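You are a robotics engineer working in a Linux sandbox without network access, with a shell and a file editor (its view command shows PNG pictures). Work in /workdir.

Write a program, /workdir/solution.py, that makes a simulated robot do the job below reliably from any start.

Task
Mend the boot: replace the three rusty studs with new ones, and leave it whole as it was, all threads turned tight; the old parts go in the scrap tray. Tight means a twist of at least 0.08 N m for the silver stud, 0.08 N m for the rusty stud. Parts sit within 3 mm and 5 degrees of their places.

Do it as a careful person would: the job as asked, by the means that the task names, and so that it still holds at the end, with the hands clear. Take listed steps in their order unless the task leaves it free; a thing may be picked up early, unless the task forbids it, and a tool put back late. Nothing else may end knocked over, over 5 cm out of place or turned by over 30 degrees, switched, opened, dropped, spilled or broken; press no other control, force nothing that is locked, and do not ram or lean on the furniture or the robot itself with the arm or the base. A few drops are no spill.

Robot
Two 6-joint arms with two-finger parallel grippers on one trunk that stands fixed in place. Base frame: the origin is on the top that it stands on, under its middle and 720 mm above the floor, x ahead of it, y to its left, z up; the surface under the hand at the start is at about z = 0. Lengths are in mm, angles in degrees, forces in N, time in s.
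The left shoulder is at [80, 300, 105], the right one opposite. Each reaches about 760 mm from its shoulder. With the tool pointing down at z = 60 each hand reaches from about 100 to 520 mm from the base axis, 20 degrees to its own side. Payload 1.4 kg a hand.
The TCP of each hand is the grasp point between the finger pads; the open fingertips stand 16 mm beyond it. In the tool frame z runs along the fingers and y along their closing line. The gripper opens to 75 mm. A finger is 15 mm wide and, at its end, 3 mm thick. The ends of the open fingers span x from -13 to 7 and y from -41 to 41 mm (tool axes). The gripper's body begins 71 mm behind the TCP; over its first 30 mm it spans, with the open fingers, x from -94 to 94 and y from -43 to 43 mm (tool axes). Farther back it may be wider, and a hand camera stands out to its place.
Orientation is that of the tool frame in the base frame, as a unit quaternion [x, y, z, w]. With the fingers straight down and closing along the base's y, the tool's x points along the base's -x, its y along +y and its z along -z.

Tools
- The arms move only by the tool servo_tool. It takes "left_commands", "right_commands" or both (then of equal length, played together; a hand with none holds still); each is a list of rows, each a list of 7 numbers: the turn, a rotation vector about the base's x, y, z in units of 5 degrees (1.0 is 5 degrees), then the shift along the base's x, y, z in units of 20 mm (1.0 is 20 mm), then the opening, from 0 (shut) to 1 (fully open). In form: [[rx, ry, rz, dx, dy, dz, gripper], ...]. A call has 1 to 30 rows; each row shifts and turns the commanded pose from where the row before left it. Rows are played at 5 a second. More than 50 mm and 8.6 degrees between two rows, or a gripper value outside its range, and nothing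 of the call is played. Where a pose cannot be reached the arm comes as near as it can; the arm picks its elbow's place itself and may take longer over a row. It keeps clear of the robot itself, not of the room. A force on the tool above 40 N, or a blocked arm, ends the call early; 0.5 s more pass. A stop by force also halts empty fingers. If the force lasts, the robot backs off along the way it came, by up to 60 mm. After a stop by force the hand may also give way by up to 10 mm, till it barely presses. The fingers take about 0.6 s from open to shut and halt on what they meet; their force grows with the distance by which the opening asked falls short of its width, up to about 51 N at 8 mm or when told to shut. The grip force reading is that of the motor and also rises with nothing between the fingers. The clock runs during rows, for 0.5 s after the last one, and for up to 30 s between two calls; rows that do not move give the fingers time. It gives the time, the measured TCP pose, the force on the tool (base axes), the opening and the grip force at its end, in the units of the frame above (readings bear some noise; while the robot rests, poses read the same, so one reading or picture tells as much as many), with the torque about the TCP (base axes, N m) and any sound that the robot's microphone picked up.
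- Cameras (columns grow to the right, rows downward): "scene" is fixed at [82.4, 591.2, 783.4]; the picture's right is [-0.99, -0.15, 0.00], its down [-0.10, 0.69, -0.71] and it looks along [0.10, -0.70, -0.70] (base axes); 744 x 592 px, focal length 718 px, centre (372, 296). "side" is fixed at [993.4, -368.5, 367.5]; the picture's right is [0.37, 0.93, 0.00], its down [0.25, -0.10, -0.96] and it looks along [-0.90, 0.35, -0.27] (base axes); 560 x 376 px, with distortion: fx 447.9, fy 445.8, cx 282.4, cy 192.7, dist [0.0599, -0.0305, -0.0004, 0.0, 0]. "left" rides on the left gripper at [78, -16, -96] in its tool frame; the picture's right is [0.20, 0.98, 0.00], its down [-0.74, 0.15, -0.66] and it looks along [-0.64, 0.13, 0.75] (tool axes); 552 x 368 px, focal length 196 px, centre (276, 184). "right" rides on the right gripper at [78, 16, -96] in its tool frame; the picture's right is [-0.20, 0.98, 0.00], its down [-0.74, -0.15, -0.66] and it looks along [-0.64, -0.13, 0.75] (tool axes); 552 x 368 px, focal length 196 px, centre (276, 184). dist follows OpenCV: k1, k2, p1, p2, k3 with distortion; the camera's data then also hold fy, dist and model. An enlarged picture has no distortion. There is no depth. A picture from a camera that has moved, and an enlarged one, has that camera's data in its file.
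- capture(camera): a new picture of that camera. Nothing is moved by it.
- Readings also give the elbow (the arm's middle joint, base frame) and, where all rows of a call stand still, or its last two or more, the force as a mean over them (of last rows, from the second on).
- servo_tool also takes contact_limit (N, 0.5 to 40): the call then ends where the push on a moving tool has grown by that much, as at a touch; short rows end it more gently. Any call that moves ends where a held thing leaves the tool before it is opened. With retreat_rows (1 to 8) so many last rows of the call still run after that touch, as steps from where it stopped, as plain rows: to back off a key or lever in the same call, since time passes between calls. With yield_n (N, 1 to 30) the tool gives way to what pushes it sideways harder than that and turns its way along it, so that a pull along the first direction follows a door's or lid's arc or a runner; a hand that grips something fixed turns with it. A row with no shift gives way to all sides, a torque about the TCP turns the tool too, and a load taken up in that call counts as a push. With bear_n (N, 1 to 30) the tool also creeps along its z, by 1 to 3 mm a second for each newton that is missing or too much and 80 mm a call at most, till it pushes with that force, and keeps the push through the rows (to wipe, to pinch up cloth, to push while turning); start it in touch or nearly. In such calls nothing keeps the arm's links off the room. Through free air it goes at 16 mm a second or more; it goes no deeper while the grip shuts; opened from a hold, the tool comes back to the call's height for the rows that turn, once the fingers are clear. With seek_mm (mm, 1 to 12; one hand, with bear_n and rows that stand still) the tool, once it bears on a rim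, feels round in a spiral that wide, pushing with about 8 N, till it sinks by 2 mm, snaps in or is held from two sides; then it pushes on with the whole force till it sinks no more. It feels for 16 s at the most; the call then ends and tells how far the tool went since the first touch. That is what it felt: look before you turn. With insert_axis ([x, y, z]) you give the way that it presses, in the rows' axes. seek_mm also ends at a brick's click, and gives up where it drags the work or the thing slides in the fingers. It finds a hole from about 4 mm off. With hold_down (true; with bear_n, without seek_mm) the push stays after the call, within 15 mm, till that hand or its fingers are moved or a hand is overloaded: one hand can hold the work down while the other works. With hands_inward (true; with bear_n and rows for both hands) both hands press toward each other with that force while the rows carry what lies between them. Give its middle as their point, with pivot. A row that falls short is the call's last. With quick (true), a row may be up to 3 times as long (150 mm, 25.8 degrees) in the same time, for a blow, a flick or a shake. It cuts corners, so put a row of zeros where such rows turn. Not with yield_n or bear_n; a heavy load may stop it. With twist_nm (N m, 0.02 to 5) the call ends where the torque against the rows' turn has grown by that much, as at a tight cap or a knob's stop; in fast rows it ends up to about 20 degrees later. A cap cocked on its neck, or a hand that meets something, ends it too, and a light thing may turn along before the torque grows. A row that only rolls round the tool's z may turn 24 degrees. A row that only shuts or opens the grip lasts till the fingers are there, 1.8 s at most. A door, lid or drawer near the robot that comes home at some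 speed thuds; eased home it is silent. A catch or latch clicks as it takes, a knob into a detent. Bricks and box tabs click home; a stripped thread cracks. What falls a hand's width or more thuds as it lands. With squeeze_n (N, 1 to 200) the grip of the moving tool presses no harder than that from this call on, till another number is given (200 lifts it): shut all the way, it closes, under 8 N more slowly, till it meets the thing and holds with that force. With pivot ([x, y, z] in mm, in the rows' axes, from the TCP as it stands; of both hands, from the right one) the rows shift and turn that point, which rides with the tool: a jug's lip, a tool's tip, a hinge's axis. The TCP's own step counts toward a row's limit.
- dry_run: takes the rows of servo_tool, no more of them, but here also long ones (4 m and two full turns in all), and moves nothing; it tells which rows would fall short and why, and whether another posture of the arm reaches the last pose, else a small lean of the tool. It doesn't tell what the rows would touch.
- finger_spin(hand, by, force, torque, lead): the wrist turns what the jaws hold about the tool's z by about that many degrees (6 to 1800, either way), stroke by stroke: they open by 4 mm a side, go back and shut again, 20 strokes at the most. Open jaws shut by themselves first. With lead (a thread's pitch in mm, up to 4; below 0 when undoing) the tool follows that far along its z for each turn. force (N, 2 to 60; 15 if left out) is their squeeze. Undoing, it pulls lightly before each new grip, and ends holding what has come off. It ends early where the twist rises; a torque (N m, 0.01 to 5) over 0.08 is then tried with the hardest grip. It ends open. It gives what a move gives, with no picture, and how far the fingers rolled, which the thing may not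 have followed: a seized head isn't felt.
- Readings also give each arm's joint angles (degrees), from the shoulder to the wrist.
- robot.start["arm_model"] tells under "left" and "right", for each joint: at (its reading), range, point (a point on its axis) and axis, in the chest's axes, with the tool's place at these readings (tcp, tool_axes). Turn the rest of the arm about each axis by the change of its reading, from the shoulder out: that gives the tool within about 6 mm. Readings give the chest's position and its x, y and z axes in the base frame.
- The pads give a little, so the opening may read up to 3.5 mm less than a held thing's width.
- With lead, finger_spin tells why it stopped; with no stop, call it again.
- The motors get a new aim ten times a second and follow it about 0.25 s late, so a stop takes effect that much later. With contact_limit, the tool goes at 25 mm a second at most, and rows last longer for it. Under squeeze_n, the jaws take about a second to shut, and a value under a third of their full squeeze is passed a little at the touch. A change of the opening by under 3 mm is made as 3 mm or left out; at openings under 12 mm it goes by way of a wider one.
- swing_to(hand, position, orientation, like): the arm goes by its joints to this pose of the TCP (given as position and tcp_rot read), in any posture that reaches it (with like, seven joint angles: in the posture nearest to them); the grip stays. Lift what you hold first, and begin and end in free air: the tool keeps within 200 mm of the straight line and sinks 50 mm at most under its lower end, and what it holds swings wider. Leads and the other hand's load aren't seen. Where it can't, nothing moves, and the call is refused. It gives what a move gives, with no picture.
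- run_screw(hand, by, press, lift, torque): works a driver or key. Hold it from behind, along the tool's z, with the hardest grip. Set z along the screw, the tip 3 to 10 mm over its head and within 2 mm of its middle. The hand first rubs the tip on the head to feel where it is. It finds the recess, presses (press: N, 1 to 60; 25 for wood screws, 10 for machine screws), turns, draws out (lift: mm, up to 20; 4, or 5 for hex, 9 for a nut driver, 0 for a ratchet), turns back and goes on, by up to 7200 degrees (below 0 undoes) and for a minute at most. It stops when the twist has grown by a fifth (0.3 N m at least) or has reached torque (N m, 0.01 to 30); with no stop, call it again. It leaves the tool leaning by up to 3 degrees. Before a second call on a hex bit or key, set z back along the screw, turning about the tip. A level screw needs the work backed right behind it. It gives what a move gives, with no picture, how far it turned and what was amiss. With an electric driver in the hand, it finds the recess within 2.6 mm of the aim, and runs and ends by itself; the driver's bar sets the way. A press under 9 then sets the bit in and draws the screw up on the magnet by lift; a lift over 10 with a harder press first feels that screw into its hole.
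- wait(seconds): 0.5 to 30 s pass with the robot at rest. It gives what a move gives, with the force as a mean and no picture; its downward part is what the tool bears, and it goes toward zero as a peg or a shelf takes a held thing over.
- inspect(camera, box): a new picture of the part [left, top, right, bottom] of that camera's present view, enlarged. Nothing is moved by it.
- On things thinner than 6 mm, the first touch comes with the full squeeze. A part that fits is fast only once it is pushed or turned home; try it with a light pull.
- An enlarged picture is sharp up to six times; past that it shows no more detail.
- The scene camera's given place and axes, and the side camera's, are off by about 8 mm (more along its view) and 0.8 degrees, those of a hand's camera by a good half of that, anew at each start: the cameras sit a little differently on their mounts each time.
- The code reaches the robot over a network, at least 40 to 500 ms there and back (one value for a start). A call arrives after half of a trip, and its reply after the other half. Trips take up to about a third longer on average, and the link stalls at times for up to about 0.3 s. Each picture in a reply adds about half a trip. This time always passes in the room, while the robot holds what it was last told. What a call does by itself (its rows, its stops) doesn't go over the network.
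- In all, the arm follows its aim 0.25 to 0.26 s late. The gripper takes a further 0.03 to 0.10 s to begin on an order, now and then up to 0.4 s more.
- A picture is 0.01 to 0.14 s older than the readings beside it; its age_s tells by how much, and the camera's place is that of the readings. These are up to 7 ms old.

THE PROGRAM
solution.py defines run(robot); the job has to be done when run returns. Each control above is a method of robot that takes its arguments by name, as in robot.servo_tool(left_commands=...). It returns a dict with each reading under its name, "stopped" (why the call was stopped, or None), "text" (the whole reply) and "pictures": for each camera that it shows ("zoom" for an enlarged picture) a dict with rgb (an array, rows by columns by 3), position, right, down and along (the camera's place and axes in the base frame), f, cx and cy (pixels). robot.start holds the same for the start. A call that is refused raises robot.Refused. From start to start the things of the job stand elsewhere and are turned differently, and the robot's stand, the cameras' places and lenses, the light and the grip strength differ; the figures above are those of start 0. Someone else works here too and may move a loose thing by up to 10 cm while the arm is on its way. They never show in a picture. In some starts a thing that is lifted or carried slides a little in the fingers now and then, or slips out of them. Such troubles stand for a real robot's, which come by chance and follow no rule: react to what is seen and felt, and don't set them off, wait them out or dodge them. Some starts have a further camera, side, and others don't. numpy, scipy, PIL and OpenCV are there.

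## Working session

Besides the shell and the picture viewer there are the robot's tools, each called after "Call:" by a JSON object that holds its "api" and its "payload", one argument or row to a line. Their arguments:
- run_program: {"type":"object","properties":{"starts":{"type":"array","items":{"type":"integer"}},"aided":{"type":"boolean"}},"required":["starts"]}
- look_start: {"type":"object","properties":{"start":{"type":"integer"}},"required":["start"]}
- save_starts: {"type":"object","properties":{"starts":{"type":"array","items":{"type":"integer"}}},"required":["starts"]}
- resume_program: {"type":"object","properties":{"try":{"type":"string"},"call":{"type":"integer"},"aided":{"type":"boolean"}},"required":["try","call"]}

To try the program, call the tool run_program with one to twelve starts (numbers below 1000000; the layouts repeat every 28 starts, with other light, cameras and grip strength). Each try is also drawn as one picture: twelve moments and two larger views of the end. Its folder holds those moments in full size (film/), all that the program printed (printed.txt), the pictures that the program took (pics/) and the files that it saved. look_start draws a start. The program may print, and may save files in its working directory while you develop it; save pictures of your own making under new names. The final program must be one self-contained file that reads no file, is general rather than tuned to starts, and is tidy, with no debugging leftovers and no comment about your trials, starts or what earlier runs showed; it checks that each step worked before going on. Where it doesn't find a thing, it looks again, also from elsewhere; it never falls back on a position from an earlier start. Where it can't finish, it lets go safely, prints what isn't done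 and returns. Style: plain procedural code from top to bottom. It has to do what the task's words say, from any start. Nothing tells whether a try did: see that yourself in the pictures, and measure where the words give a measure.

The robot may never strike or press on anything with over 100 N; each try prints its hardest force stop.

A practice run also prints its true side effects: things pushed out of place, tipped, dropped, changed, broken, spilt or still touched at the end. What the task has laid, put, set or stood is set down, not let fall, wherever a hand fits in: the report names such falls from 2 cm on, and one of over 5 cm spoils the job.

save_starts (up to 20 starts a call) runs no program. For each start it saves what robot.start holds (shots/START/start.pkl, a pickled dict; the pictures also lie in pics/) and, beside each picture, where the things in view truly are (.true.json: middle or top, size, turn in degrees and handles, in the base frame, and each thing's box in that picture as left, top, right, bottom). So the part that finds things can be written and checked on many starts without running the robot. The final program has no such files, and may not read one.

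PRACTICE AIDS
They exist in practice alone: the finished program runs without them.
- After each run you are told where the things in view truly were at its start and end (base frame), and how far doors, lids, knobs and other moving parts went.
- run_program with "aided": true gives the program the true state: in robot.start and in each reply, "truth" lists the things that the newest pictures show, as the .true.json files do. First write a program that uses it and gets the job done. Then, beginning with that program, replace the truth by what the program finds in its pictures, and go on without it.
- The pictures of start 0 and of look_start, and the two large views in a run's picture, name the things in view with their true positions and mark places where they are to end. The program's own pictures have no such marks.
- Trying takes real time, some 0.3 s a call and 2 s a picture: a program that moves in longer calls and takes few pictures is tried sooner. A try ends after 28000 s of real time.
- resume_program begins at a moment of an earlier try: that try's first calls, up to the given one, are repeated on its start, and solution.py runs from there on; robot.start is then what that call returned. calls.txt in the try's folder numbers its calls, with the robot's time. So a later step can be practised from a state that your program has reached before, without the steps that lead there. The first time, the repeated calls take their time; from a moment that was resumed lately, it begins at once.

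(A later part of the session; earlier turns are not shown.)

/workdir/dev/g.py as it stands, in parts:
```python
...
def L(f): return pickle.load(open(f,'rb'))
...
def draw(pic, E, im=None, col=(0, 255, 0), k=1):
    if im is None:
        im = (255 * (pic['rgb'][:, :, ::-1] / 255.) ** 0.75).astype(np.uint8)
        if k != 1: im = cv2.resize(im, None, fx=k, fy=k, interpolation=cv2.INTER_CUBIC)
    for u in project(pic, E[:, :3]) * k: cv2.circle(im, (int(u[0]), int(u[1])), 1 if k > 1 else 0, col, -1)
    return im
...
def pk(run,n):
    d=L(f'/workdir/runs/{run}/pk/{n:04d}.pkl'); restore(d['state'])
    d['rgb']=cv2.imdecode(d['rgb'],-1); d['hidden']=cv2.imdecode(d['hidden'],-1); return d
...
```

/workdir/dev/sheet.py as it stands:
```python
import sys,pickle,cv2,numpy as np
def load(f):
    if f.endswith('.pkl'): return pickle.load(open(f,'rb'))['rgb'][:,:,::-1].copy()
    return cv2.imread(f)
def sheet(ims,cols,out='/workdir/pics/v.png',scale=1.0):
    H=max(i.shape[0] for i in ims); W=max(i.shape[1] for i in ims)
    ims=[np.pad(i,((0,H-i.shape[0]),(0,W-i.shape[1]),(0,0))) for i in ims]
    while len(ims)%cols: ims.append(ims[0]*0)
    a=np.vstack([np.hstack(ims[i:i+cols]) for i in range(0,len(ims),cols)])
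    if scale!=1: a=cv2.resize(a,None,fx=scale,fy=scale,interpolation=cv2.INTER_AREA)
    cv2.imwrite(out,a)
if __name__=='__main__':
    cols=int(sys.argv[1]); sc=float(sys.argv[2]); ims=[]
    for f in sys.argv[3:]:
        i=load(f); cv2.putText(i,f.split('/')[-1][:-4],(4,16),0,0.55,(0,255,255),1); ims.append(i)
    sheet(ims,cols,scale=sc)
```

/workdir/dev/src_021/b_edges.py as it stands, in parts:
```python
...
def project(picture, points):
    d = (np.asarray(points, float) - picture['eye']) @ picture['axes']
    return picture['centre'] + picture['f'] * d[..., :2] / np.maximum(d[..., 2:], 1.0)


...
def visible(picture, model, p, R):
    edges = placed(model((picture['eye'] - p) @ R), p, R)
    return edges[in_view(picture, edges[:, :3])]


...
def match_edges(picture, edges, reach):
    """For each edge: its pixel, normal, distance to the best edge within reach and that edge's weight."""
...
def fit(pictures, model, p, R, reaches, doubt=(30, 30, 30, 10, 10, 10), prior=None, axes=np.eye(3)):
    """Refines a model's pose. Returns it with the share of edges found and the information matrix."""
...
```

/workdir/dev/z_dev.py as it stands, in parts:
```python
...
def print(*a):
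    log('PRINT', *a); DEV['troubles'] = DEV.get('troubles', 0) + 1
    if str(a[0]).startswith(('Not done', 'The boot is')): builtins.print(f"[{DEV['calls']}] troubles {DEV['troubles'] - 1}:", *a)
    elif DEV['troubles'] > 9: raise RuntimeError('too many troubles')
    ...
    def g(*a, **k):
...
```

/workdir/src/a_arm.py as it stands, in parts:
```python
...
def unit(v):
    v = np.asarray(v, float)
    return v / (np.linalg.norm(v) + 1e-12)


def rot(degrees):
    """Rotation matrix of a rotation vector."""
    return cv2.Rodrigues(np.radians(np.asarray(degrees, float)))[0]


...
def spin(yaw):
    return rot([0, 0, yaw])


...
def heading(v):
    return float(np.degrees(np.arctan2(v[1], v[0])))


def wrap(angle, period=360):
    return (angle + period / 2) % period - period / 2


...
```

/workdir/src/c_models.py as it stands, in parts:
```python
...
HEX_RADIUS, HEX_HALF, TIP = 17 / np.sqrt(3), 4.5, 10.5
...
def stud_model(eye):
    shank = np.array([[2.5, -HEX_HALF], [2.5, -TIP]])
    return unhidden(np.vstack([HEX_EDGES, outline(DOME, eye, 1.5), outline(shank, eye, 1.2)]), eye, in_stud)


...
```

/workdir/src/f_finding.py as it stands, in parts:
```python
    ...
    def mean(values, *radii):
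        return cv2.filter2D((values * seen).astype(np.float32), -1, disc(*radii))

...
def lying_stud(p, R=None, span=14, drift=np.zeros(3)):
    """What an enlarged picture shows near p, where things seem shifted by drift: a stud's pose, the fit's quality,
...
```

View /workdir/pics/v.png

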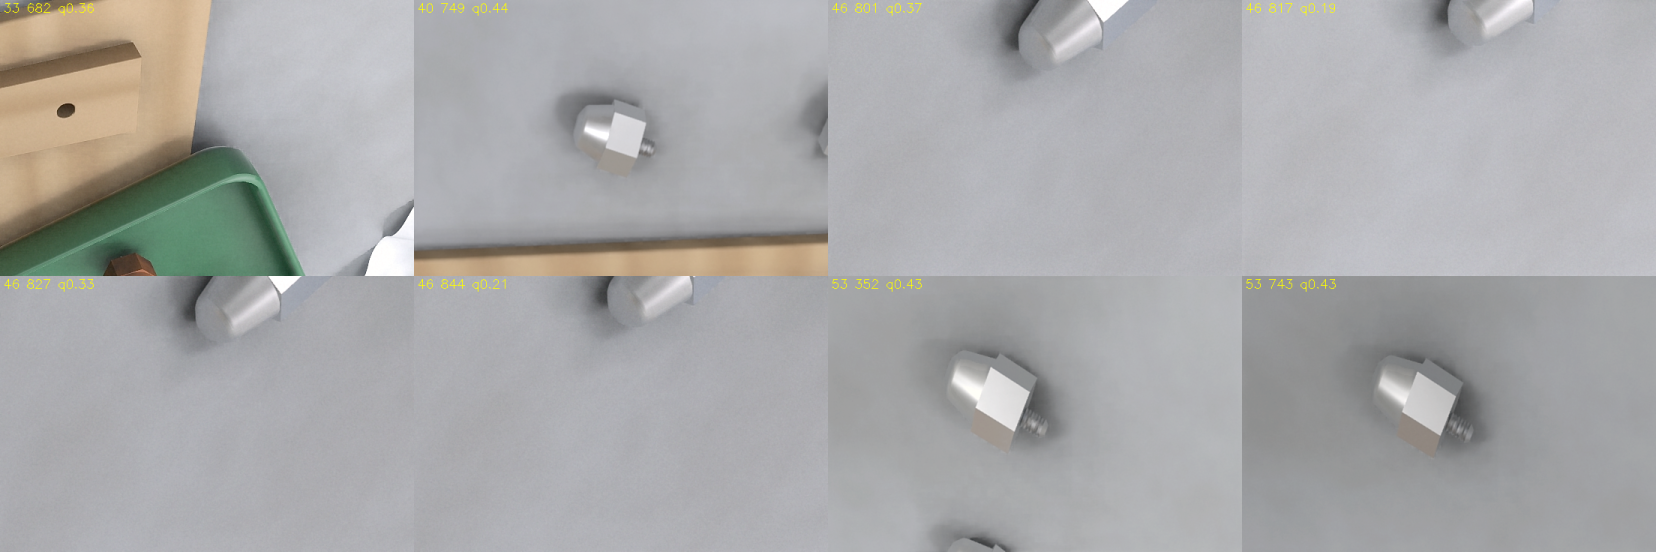

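```bash
cd /workdir/dev; python3 - <<'E'
from g import *
rows=L('lying.pkl'); ims=[]
# how often is a lying stud fitted end for end?
n=0;bad=[]
for r in rows:
    if r['true']=='none' or r['q']<0.36: continue
    d=L(f"/workdir/runs/{r['run']}/pk/{r['n']:04d}.pkl"); t=min([t for t in d['truth'] if t['name'].endswith('stud')],key=lambda t:np.linalg.norm(np.array(t['centre'])-r['p']))
    if abs(t['tilt']-90)>25: continue
    n+=1
    a=wrap(heading(r['z'])-(t['yaw']-90))
    if abs(a)>25: bad.append((r['run'][2:3]+r['run'][9:],r['n'],r['q'],int(a),int(r['dist'])))
print(n,bad)
for run,k in (('024_start53',352),('024_start53',743),('024_start40',749)):
    pic=pk(run,k); r=[r for r in rows if (r['run'],r['n'])==(run,k)][0]
    globals()['look']=lambda *a:pic
    s=lying_stud(r['p']); print(s['quality'],s['R'][:,2],s['high'])
    E=visible(pic,stud_model,s['p'],s['R']); u=project(pic,s['p']).astype(int)
    im=draw(pic,E,k=3); im=cv2.copyMakeBorder(im,300,300,300,300,0)[3*u[1]:3*u[1]+600,3*u[0]:3*u[0]+600]; ims.append(im)
    px,nn,dist,w=match_edges(pic,E,2); print(np.round(w[::6],1))
sheet(ims,3,scale=0.9)
E
```

```text
487 [('11', 263, 0.67, -28, 223), ('11', 266, 0.65, -28, 190), ('11', 270, 0.63, -28, 166), ('11', 272, 0.63, -29, 151), ('11', 838, 0.46, 112, 148), ('11', 840, 0.5, 112, 160), ('11', 859, 0.61, -177, 167), ('11', 863, 0.55, -177, 177), ('11', 865, 0.51, -177, 156), ('112', 406, 0.37, 176, 279), ('112', 577, 0.51, 178, 282), ('112', 580, 0.53, 178, 281), ('112', 584, 0.47, 176, 171), ('112', 586, 0.47, 178, 155), ('112', 605, 0.45, 179, 157), ('112', 609, 0.6, 178, 177), ('112', 611, 0.57, 178, 157), ('112', 634, 0.59, 28, 283), ('112', 650, 0.64, 29, 282), ('112', 661, 0.62, 29, 265), ('112', 683, 0.61, 27, 278), ('112', 698, 0.62, 27, 280), ('112', 710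, 0.54, 28, 265), ('112', 737, 0.61, 28, 276), ('112', 757, 0.66, 27, 279), ('112', 770, 0.56, 27, 266), ('112', 798, 0.65, 27, 278), ('112', 838, 0.65, 28, 279), ('112', 854, 0.64, 27, 279), ('112', 870, 0.65, 27, 278), ('112', 885, 0.64, 28, 280), ('112', 897, 0.64, 28, 280), ('112', 912, 0.64, 28, 277), ('112', 927, 0.63, 27, 279), ('112', 944, 0.65, 28, 278), ('112', 955, 0.57, 28, 263), ('12', 299, 0.55, -33, 301), ('12', 307, 0.53, -33, 303), ('12', 324, 0.55, -32, 299), ('12', 365, 0.55, -31, 298), ('123', 299, 0.59, 178, 319), ('123', 302, 0.63, -179, 282), ('123', 306, 0.65, -179, 171), ('123', 308, 0.65, -179, 151), ('123', 338, 0.51, 179, 154), ('123', 566, 0.54, 179, 319), ('123', 569, 0.49, 179, 281), ('123', 573, 0.51, 179, 165), ('123', 575, 0.59, 179, 148), ('123', 594, 0.55, 177, 150), ('123', 598, 0.59, 178, 169), ('123', 600, 0.6, 179, 148), ('123', 856, 0.64, -179, 285), ('123', 859, 0.55, 179, 263), ('123', 863, 0.75, 179, 164), ('123', 865, 0.73, 179, 146), ('123', 891, 0.71, 179, 146), ('13', 425, 0.5, 179, 347), ('13', 428, 0.5, -179, 279), ('13', 432, 0.6, 178, 160), ('13', 434, 0.65, 179, 146), ('13', 452, 0.43, -179, 141), ('13', 456, 0.4, 177, 188), ('13', 459, 0.4, 178, 144), ('13', 462, 0.49, -179, 170), ('13', 464, 0.49, 179, 170), ('13', 477, 0.51, 179, 268), ('13', 494, 0.52, -179, 274), ('13', 503, 0.53, -179, 276), ('13', 510, 0.53, -179, 272), ('13', 521, 0.49, -179, 284), ('13', 537, 0.49, -179, 290), ('13', 549, 0.52, 179, 287), ('13', 561, 0.54, -179, 283), ('13', 577, 0.5, 179, 277), ('13', 588, 0.54, 179, 281), ('13', 597, 0.54, 179, 271), ('18', 723, 0.44, -25, 166), ('18', 725, 0.5, -25, 149), ('430', 522, 0.6, -31, 311), ('430', 525, 0.54, -31, 282), ('430', 528, 0.59, -33, 156), ('430', 530, 0.62, -32, 145), ('430', 548, 0.49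, 179, 155), ('430', 551, 0.53, 179, 171), ('430', 553, 0.52, -179, 152), ('436', 582, 0.48, -25, 171), ('436', 584, 0.61, -25, 154), ('440', 381, 0.53, 178, 280), ('440', 384, 0.54, 177, 280), ('440', 387, 0.52, 177, 167), ('440', 389, 0.48, 178, 150), ('440', 407, 0.51, 176, 156), ('440', 410, 0.57, -179, 170), ('440', 412, 0.58, -179, 152), ('440', 651, 0.73, 150, 410), ('440', 663, 0.74, 150, 410), ('440', 703, 0.75, 149, 409), ('440', 718, 0.74, 150, 410), ('446', 488, 0.72, -179, 384), ('446', 491, 0.55, 179, 280), ('446', 494, 0.52, 179, 160), ('446', 496, 0.55, 178, 144), ('446', 515, 0.53, 179, 146), ('446', 518, 0.6, -178, 164), ('446', 520, 0.61, -178, 147), ('446', 801, 0.37, 179, 310), ('446', 859, 0.53, -179, 284), ('446', 862, 0.51, 179, 276), ('446', 865, 0.48, -178, 165), ('446', 867, 0.49, -179, 147), ('446', 886, 0.51, -179, 153), ('446', 889, 0.49, -178, 165), ('446', 891, 0.56, -178, 147), ('451', 454, 0.52, 178, 322), ('451', 457, 0.51, 178, 288), ('451', 460, 0.48, 178, 177), ('451', 462, 0.53, 178, 158), ('451', 481, 0.58, 178, 162), ('451', 484, 0.58, 179, 181), ('451', 486, 0.62, 178, 159), ('453', 352, 0.43, 179, 279), ('453', 371, 0.44, 179, 277), ('453', 507, 0.43, 178, 280), ('453', 572, 0.44, 179, 276), ('453', 733, 0.44, 178, 277)]Traceback (most recent call last):
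  File "/workdir/src/a_arm.py", line 66, in call
    reply = getattr(STATE['robot'], name)(**arguments)
                    ~~~~~^^^^^^^^^
KeyError: 'robot'

During handling of the above exception, another exception occurred:

Traceback (most recent call last):
  File "<stdin>", line 16, in <module>
  File "/workdir/src/f_finding.py", line 99, in lying_stud
    picture = look('right', p, np.clip(np.linalg.norm(p - tool('right')[0]) / 40 + 2.5, 3, 6))
  File "/workdir/src/d_sight.py", line 66, in look
    picture = shoot(hand, None if at is None else zoom_box(hand, (at - p) @ R, zoom))
  File "/workdir/src/d_sight.py", line 16, in shoot
    data = call('inspect', camera=camera, box=[int(round(side)) for side in box])['pictures']['zoom']
           ~~~~^^^^^^^^^^^^^^^^^^^^^^^^^^^^^^^^^^^^^^^^^^^^^^^^^^^^^^^^^^^^^^^^^^
  File "/workdir/src/a_arm.py", line 67, in call
    except STATE['robot'].Refused as refusal:
           ~~~~~^^^^^^^^^
KeyError: 'robot'
```

View /workdir/pics/v.png

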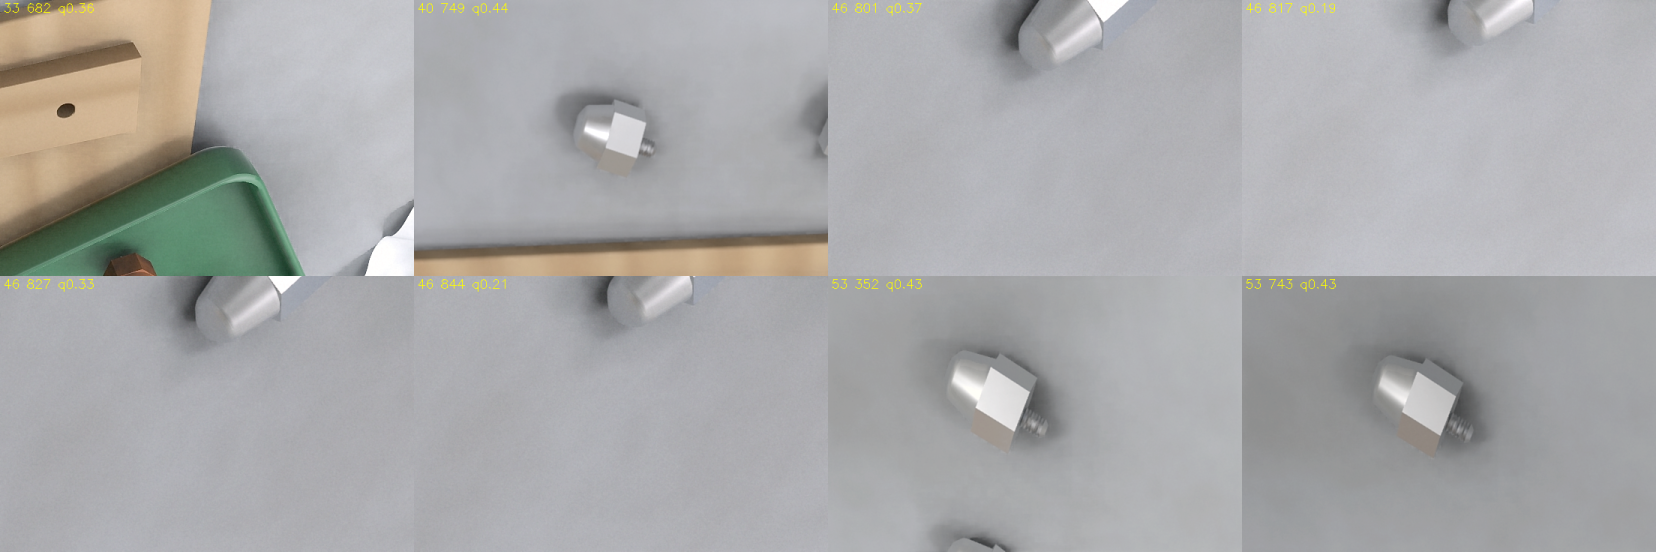

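```bash
cd /workdir/dev; cat > t54.py <<'E'
from g import *
import g
rows=L('lying.pkl'); ims=[]
for run,k in (('024_start53',352),('024_start53',743),('024_start40',749)):
    pic=pk(run,k); r=[r for r in rows if (r['run'],r['n'])==(run,k)][0]
    g.look=lambda *a:pic
    s=lying_stud(r['p']); print(s['quality'],s['R'][:,2],s['high'])
    for flip in (0,1):
        p,R,q,_=fit([pic],stud_model,s['p'],s['R']@rot([180*flip,0,0]),[8,6,4,3,2,2],(10,10,5,15,15,15)); print('  ',flip,q)
        E=visible(pic,stud_model,p,R); u=project(pic,p).astype(int)
        im=draw(pic,E,k=3); im=cv2.copyMakeBorder(im,300,300,300,300,0)[3*u[1]:3*u[1]+600,3*u[0]:3*u[0]+600]; ims.append(im)
sheet(ims[::2]+ims[1::2],3,scale=0.8)
E
python3 t54.py
```

```text
0.4321509044473299 [-0.73 -0.68  0.01] -2.109996483840747
   0 0.43439954145891385
   1 0.4293658336101698
0.4267173801456739 [ 0.73  0.68 -0.01] -3.2411506907875953
   0 0.4286406228845421
   1 0.421964205593378
0.44115672208036405 [-0.49 -0.87 -0.05] 5.373021436424583
   0 0.4452194465899863
   1 0.30492952062354345
```

View /workdir/pics/v.png

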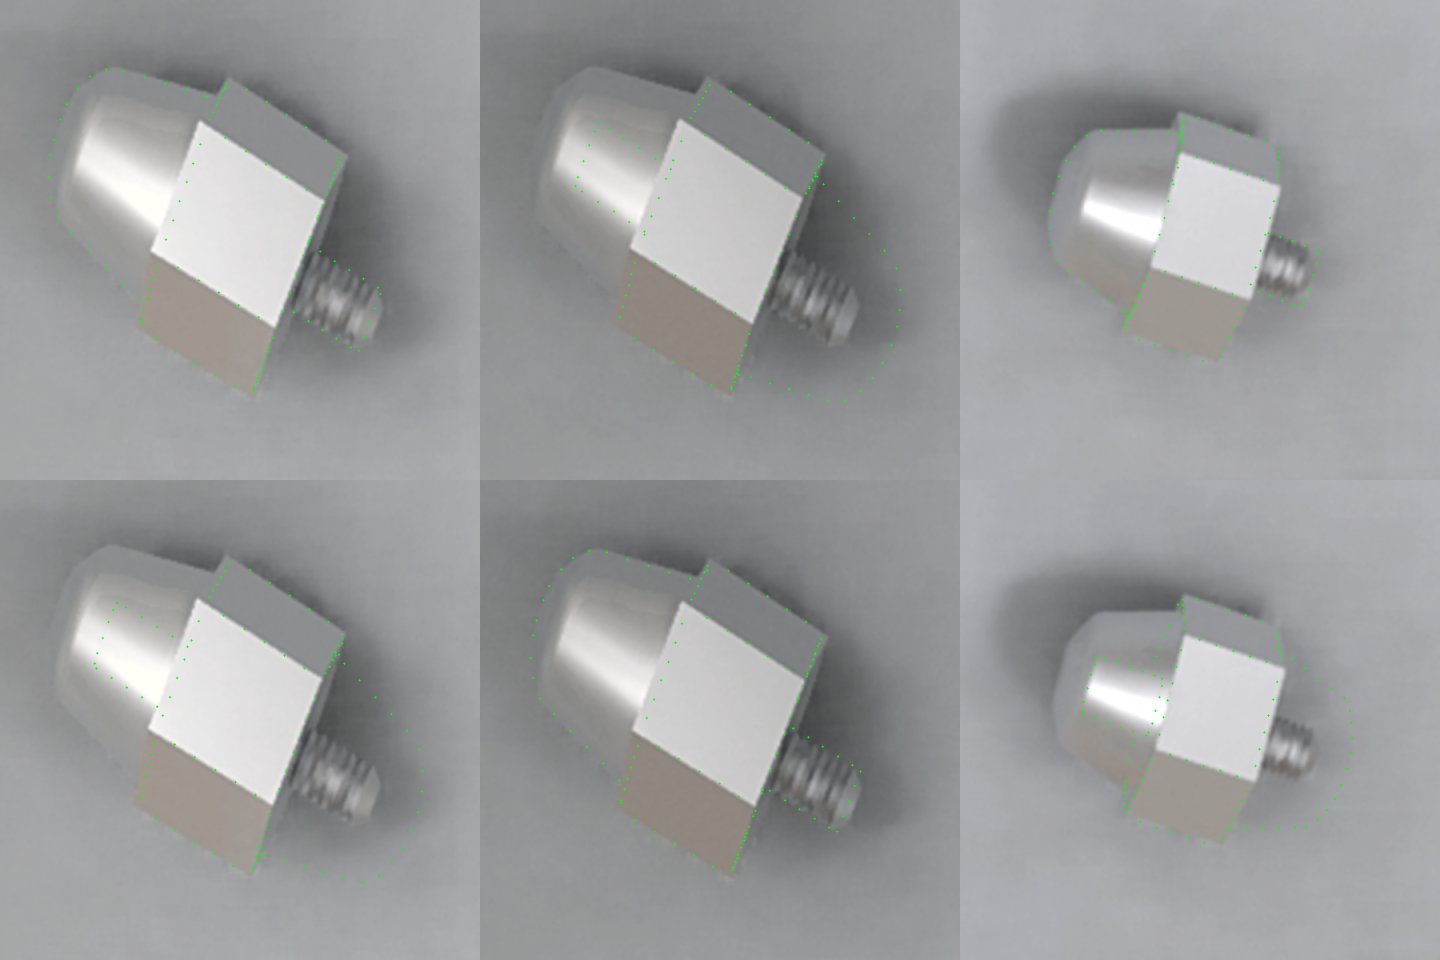

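```bash
cd /workdir/dev; cat > t55.py <<'E'
from g import *
import g, re
rows=L('lying.pkl'); out=[]
def ends_model(eye):
    E=stud_model(eye); return E[np.abs(E[:,2])>HEX_HALF+0.6]
def busy(pic,p,R):
    # brightness spread beside the shank
    view=unit(pic['eye']-p); side=unit(np.cross(view,R[:,2]))
    pts=np.array([p+R[:,2]*z+side*s*y for z in np.arange(-12,-6.9,0.5) for y in np.arange(3.4,6.1,0.5) for s in (-1,1)])
    key=('gradient',0.9); gx,gy=pic[key]; u=np.clip(project(pic,pts).astype(int),0,np.array(gx.shape[1::-1])-1)
    return np.sqrt((gx[u[:,1],u[:,0]]**2+gy[u[:,1],u[:,0]]**2).mean(axis=1)).mean()
def thread(pic,p,R):
    view=unit(pic['eye']-p); side=unit(np.cross(view,R[:,2])); up=np.cross(R[:,2],side)*np.sign(np.cross(R[:,2],side)@view)
    pts=np.array([p+R[:,2]*z+side*y+up*2 for z in np.arange(-10,-6.9,0.25) for y in np.arange(-1.5,1.6,0.5)])
    gx,gy=pic[('gradient',0.9)]; u=np.clip(project(pic,pts).astype(int),0,np.array(gx.shape[1::-1])-1)
    d=unit(project(pic,p+R[:,2])-project(pic,p))
    return np.abs(gx[u[:,1],u[:,0]]*d[0]+gy[u[:,1],u[:,0]]*d[1]).mean()
for r in rows:
    if r['true']=='none' or r['q']<0.36 or abs(r['z'][2])>0.5 or r['p'][2]>60: continue
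    pic=pk(r['run'],r['n']); best=None
    for roll in (0,30):
        R=spin(heading(r['z']))@rot([0,np.degrees(np.arccos(r['z'][2])),0])@spin(roll)
        f=fit([pic],stud_model,r['p'],R,[8,6,4,3,2,2],(10,10,5,15,15,15))
        if best is None or f[2]>best[2]: best=f
    res=[]
    for flip in (0,1):
        p,R,q,_=fit([pic],stud_model,best[0],best[1]@rot([180*flip,0,0]),[4,3,2,2],(10,10,5,15,15,15))
        qe=fit([pic],ends_model,p,R,[3],(.01,)*6)[2]
        res.append((q,qe,busy(pic,p,R),thread(pic,p,R)))
    out.append((r['run'],r['n'],r['dist'],np.array(res)))
pickle.dump(out,open('flip.pkl','wb'))
D=np.array([o[3][0]-o[3][1] for o in out]); print(len(D))
for i,nm in enumerate(('q','ends','busy','thread')): print(nm,np.percentile(D[:,i],[0,1,3,10,30,50,70,90,97,99,100]))
for o in sorted(out,key=lambda o:o[3][0,0]-o[3][1,0])[:22]: print(o[0],o[1],int(o[2]),o[3].T.round(2).tolist())
E
time python3 t55.py
```

```text
482
q [-0.01  0.    0.03  0.09  0.14  0.18  0.21  0.24  0.27  0.3   0.31]
ends [-0.13  0.05  0.18  0.25  0.37  0.44  0.5   0.58  0.69  0.76  0.78]
busy [-2.23 -1.85 -1.65 -1.35 -0.78 -0.34  0.04  0.49  1.47  2.67  3.96]
thread [-6.02 -5.81 -3.82 -0.55  1.31  2.    2.44  2.99  3.91  5.14  5.65]
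024_start53 352 279 [[0.43, 0.44], [0.15, 0.28], [0.82, 0.81], [0.21, 2.0]]
021_start3 462 170 [[0.5, 0.51], [0.44, 0.13], [0.86, 1.49], [3.0, 0.54]]
024_start53 572 276 [[0.44, 0.45], [0.16, 0.27], [0.78, 0.78], [0.19, 1.78]]
024_start53 371 277 [[0.44, 0.44], [0.18, 0.27], [0.76, 0.77], [0.26, 1.9]]
024_start53 541 274 [[0.44, 0.43], [0.26, 0.14], [0.77, 0.72], [2.02, 0.25]]
024_start53 507 280 [[0.43, 0.43], [0.13, 0.25], [0.72, 0.8], [0.24, 1.99]]
024_start53 518 277 [[0.43, 0.43], [0.31, 0.13], [0.75, 0.81], [1.66, 0.26]]
024_start53 733 277 [[0.44, 0.43], [0.16, 0.26], [0.79, 0.8], [0.16, 2.3]]
021_start1 531 156 [[0.49, 0.48], [0.56, 0.18], [0.63, 2.22], [2.47, 0.26]]
024_start53 584 278 [[0.44, 0.43], [0.22, 0.11], [0.77, 0.8], [2.31, 0.25]]
024_start53 553 275 [[0.43, 0.42], [0.25, 0.14], [0.74, 0.83], [1.59, 0.26]]
021_start8 818 339 [[0.48, 0.46], [0.45, 0.05], [1.63, 0.59], [2.03, 2.64]]
024_start51 460 177 [[0.48, 0.46], [0.36, 0.05], [1.2, 1.42], [1.63, 0.43]]
024_start29 402 166 [[0.49, 0.46], [0.43, 0.05], [0.69, 2.23], [3.21, 0.24]]
024_start45 768 166 [[0.58, 0.55], [0.36, 0.19], [0.89, 2.21], [3.0, 0.57]]
024_start46 889 165 [[0.5, 0.46], [0.35, 0.25], [1.0, 2.05], [3.29, 0.54]]
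021_start2 332 172 [[0.43, 0.39], [0.15, 0.07], [0.59, 2.53], [1.79, 0.26]]
024_start46 675 166 [[0.54, 0.49], [0.34, 0.15], [0.98, 2.15], [3.21, 0.48]]
024_start36 609 174 [[0.6, 0.55], [0.55, 0.06], [0.66, 1.64], [3.8, 0.34]]
021_start12 605 157 [[0.44, 0.39], [0.36, 0.14], [0.75, 1.74], [1.74, 0.36]]
021_start23 573 165 [[0.5, 0.45], [0.36, 0.05], [0.85, 1.3], [1.82, 0.28]]
024_start36 582 171 [[0.48, 0.43], [0.54, 0.05], [1.17, 2.6], [2.61, 0.1]]
real	0m16.612s
user	0m16.043s
sys	0m0.752s
```

```bash
cd /workdir/dev; cat > t56.py <<'E'
from g import *
rows=L('lying.pkl'); out=[]
def ends_model(eye):
    E=stud_model(eye); return E[np.abs(E[:,2])>HEX_HALF+0.6]
for r in rows:
    if r['q']<0.3 or r['p'][2]>60 and r['true']!='none': continue
    pic=pk(r['run'],r['n']); best=None
    for roll in (0,20,40):
        R=spin(heading(r['z']))@rot([0,np.degrees(np.arccos(np.clip(r['z'][2],-1,1))),0])@spin(roll)
        f=fit([pic],stud_model,r['p'],R,[6,4,3,2,2],(10,10,5,15,15,15))
        if best is None or f[2]>best[2]: best=f
    p,R,q,info=best
    qe=fit([pic],ends_model,p,R,[3],(.01,)*6)[2]
    E=visible(pic,stud_model,p,R)
    if len(E)<8: continue
    px,nn,d,w=match_edges(pic,E,2); w=w*np.exp(-0.5*(d/0.8)**2)
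    ev=np.linalg.eigvalsh((nn*w[:,None]).T@nn/len(E))
    out.append((r['true']!='none',r['dist'],r['q'],qe,ev[0],r['run'],r['n']))
pickle.dump(out,open('sep.pkl','wb'))
A=np.array([o[:5] for o in out],float)
for lo,hi in ((0,300),(300,390),(390,600)):
  for t in (0,1):
    B=A[(A[:,0]==t)&(A[:,1]>=lo)&(A[:,1]<hi)]
    print(lo,hi,t,len(B))
    for i,nm in ((2,'q'),(3,'ends'),(4,'minor')): print('   ',nm,np.percentile(B[:,i],[0,1,3,10,50,90,97,99,100]))
E
time python3 t56.py
```

```text
0 300 0 31
    q [0.3  0.3  0.3  0.3  0.31 0.36 0.37 0.38 0.38]
    ends [0.   0.   0.01 0.01 0.03 0.18 0.32 0.6  0.74]
    minor [0.   0.   0.   0.   0.03 0.08 0.1  0.12 0.13]
0 300 1 448
    q [0.31 0.37 0.43 0.48 0.55 0.65 0.69 0.73 0.78]
    ends [0.13 0.15 0.24 0.33 0.52 0.63 0.73 0.76 0.8 ]
    minor [0.13 0.16 0.18 0.21 0.24 0.29 0.3  0.32 0.33]
300 390 0 54
    q [0.3  0.3  0.3  0.31 0.34 0.37 0.38 0.39 0.39]
    ends [0.   0.01 0.02 0.04 0.2  0.35 0.41 0.45 0.47]
    minor [0.   0.01 0.01 0.01 0.04 0.11 0.12 0.12 0.12]
300 390 1 66
    q [0.33 0.36 0.42 0.49 0.58 0.67 0.68 0.72 0.73]
    ends [0.14 0.26 0.36 0.45 0.57 0.63 0.68 0.74 0.82]
    minor [0.15 0.16 0.16 0.22 0.26 0.3  0.31 0.31 0.31]
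390 600 0 202
    q [0.3  0.3  0.3  0.31 0.34 0.44 0.5  0.51 0.55]
    ends [0.   0.   0.   0.   0.1  0.45 0.64 0.7  0.7 ]
    minor [0.   0.   0.   0.01 0.06 0.09 0.1  0.11 0.13]
390 600 1 16
    q [0.44 0.45 0.48 0.53 0.65 0.74 0.75 0.75 0.75]
    ends [0.04 0.11 0.25 0.51 0.77 0.86 0.89 0.91 0.92]
    minor [0.2  0.21 0.22 0.24 0.26 0.28 0.28 0.28 0.28]
real	0m19.912s
user	0m18.781s
sys	0m1.296s
```

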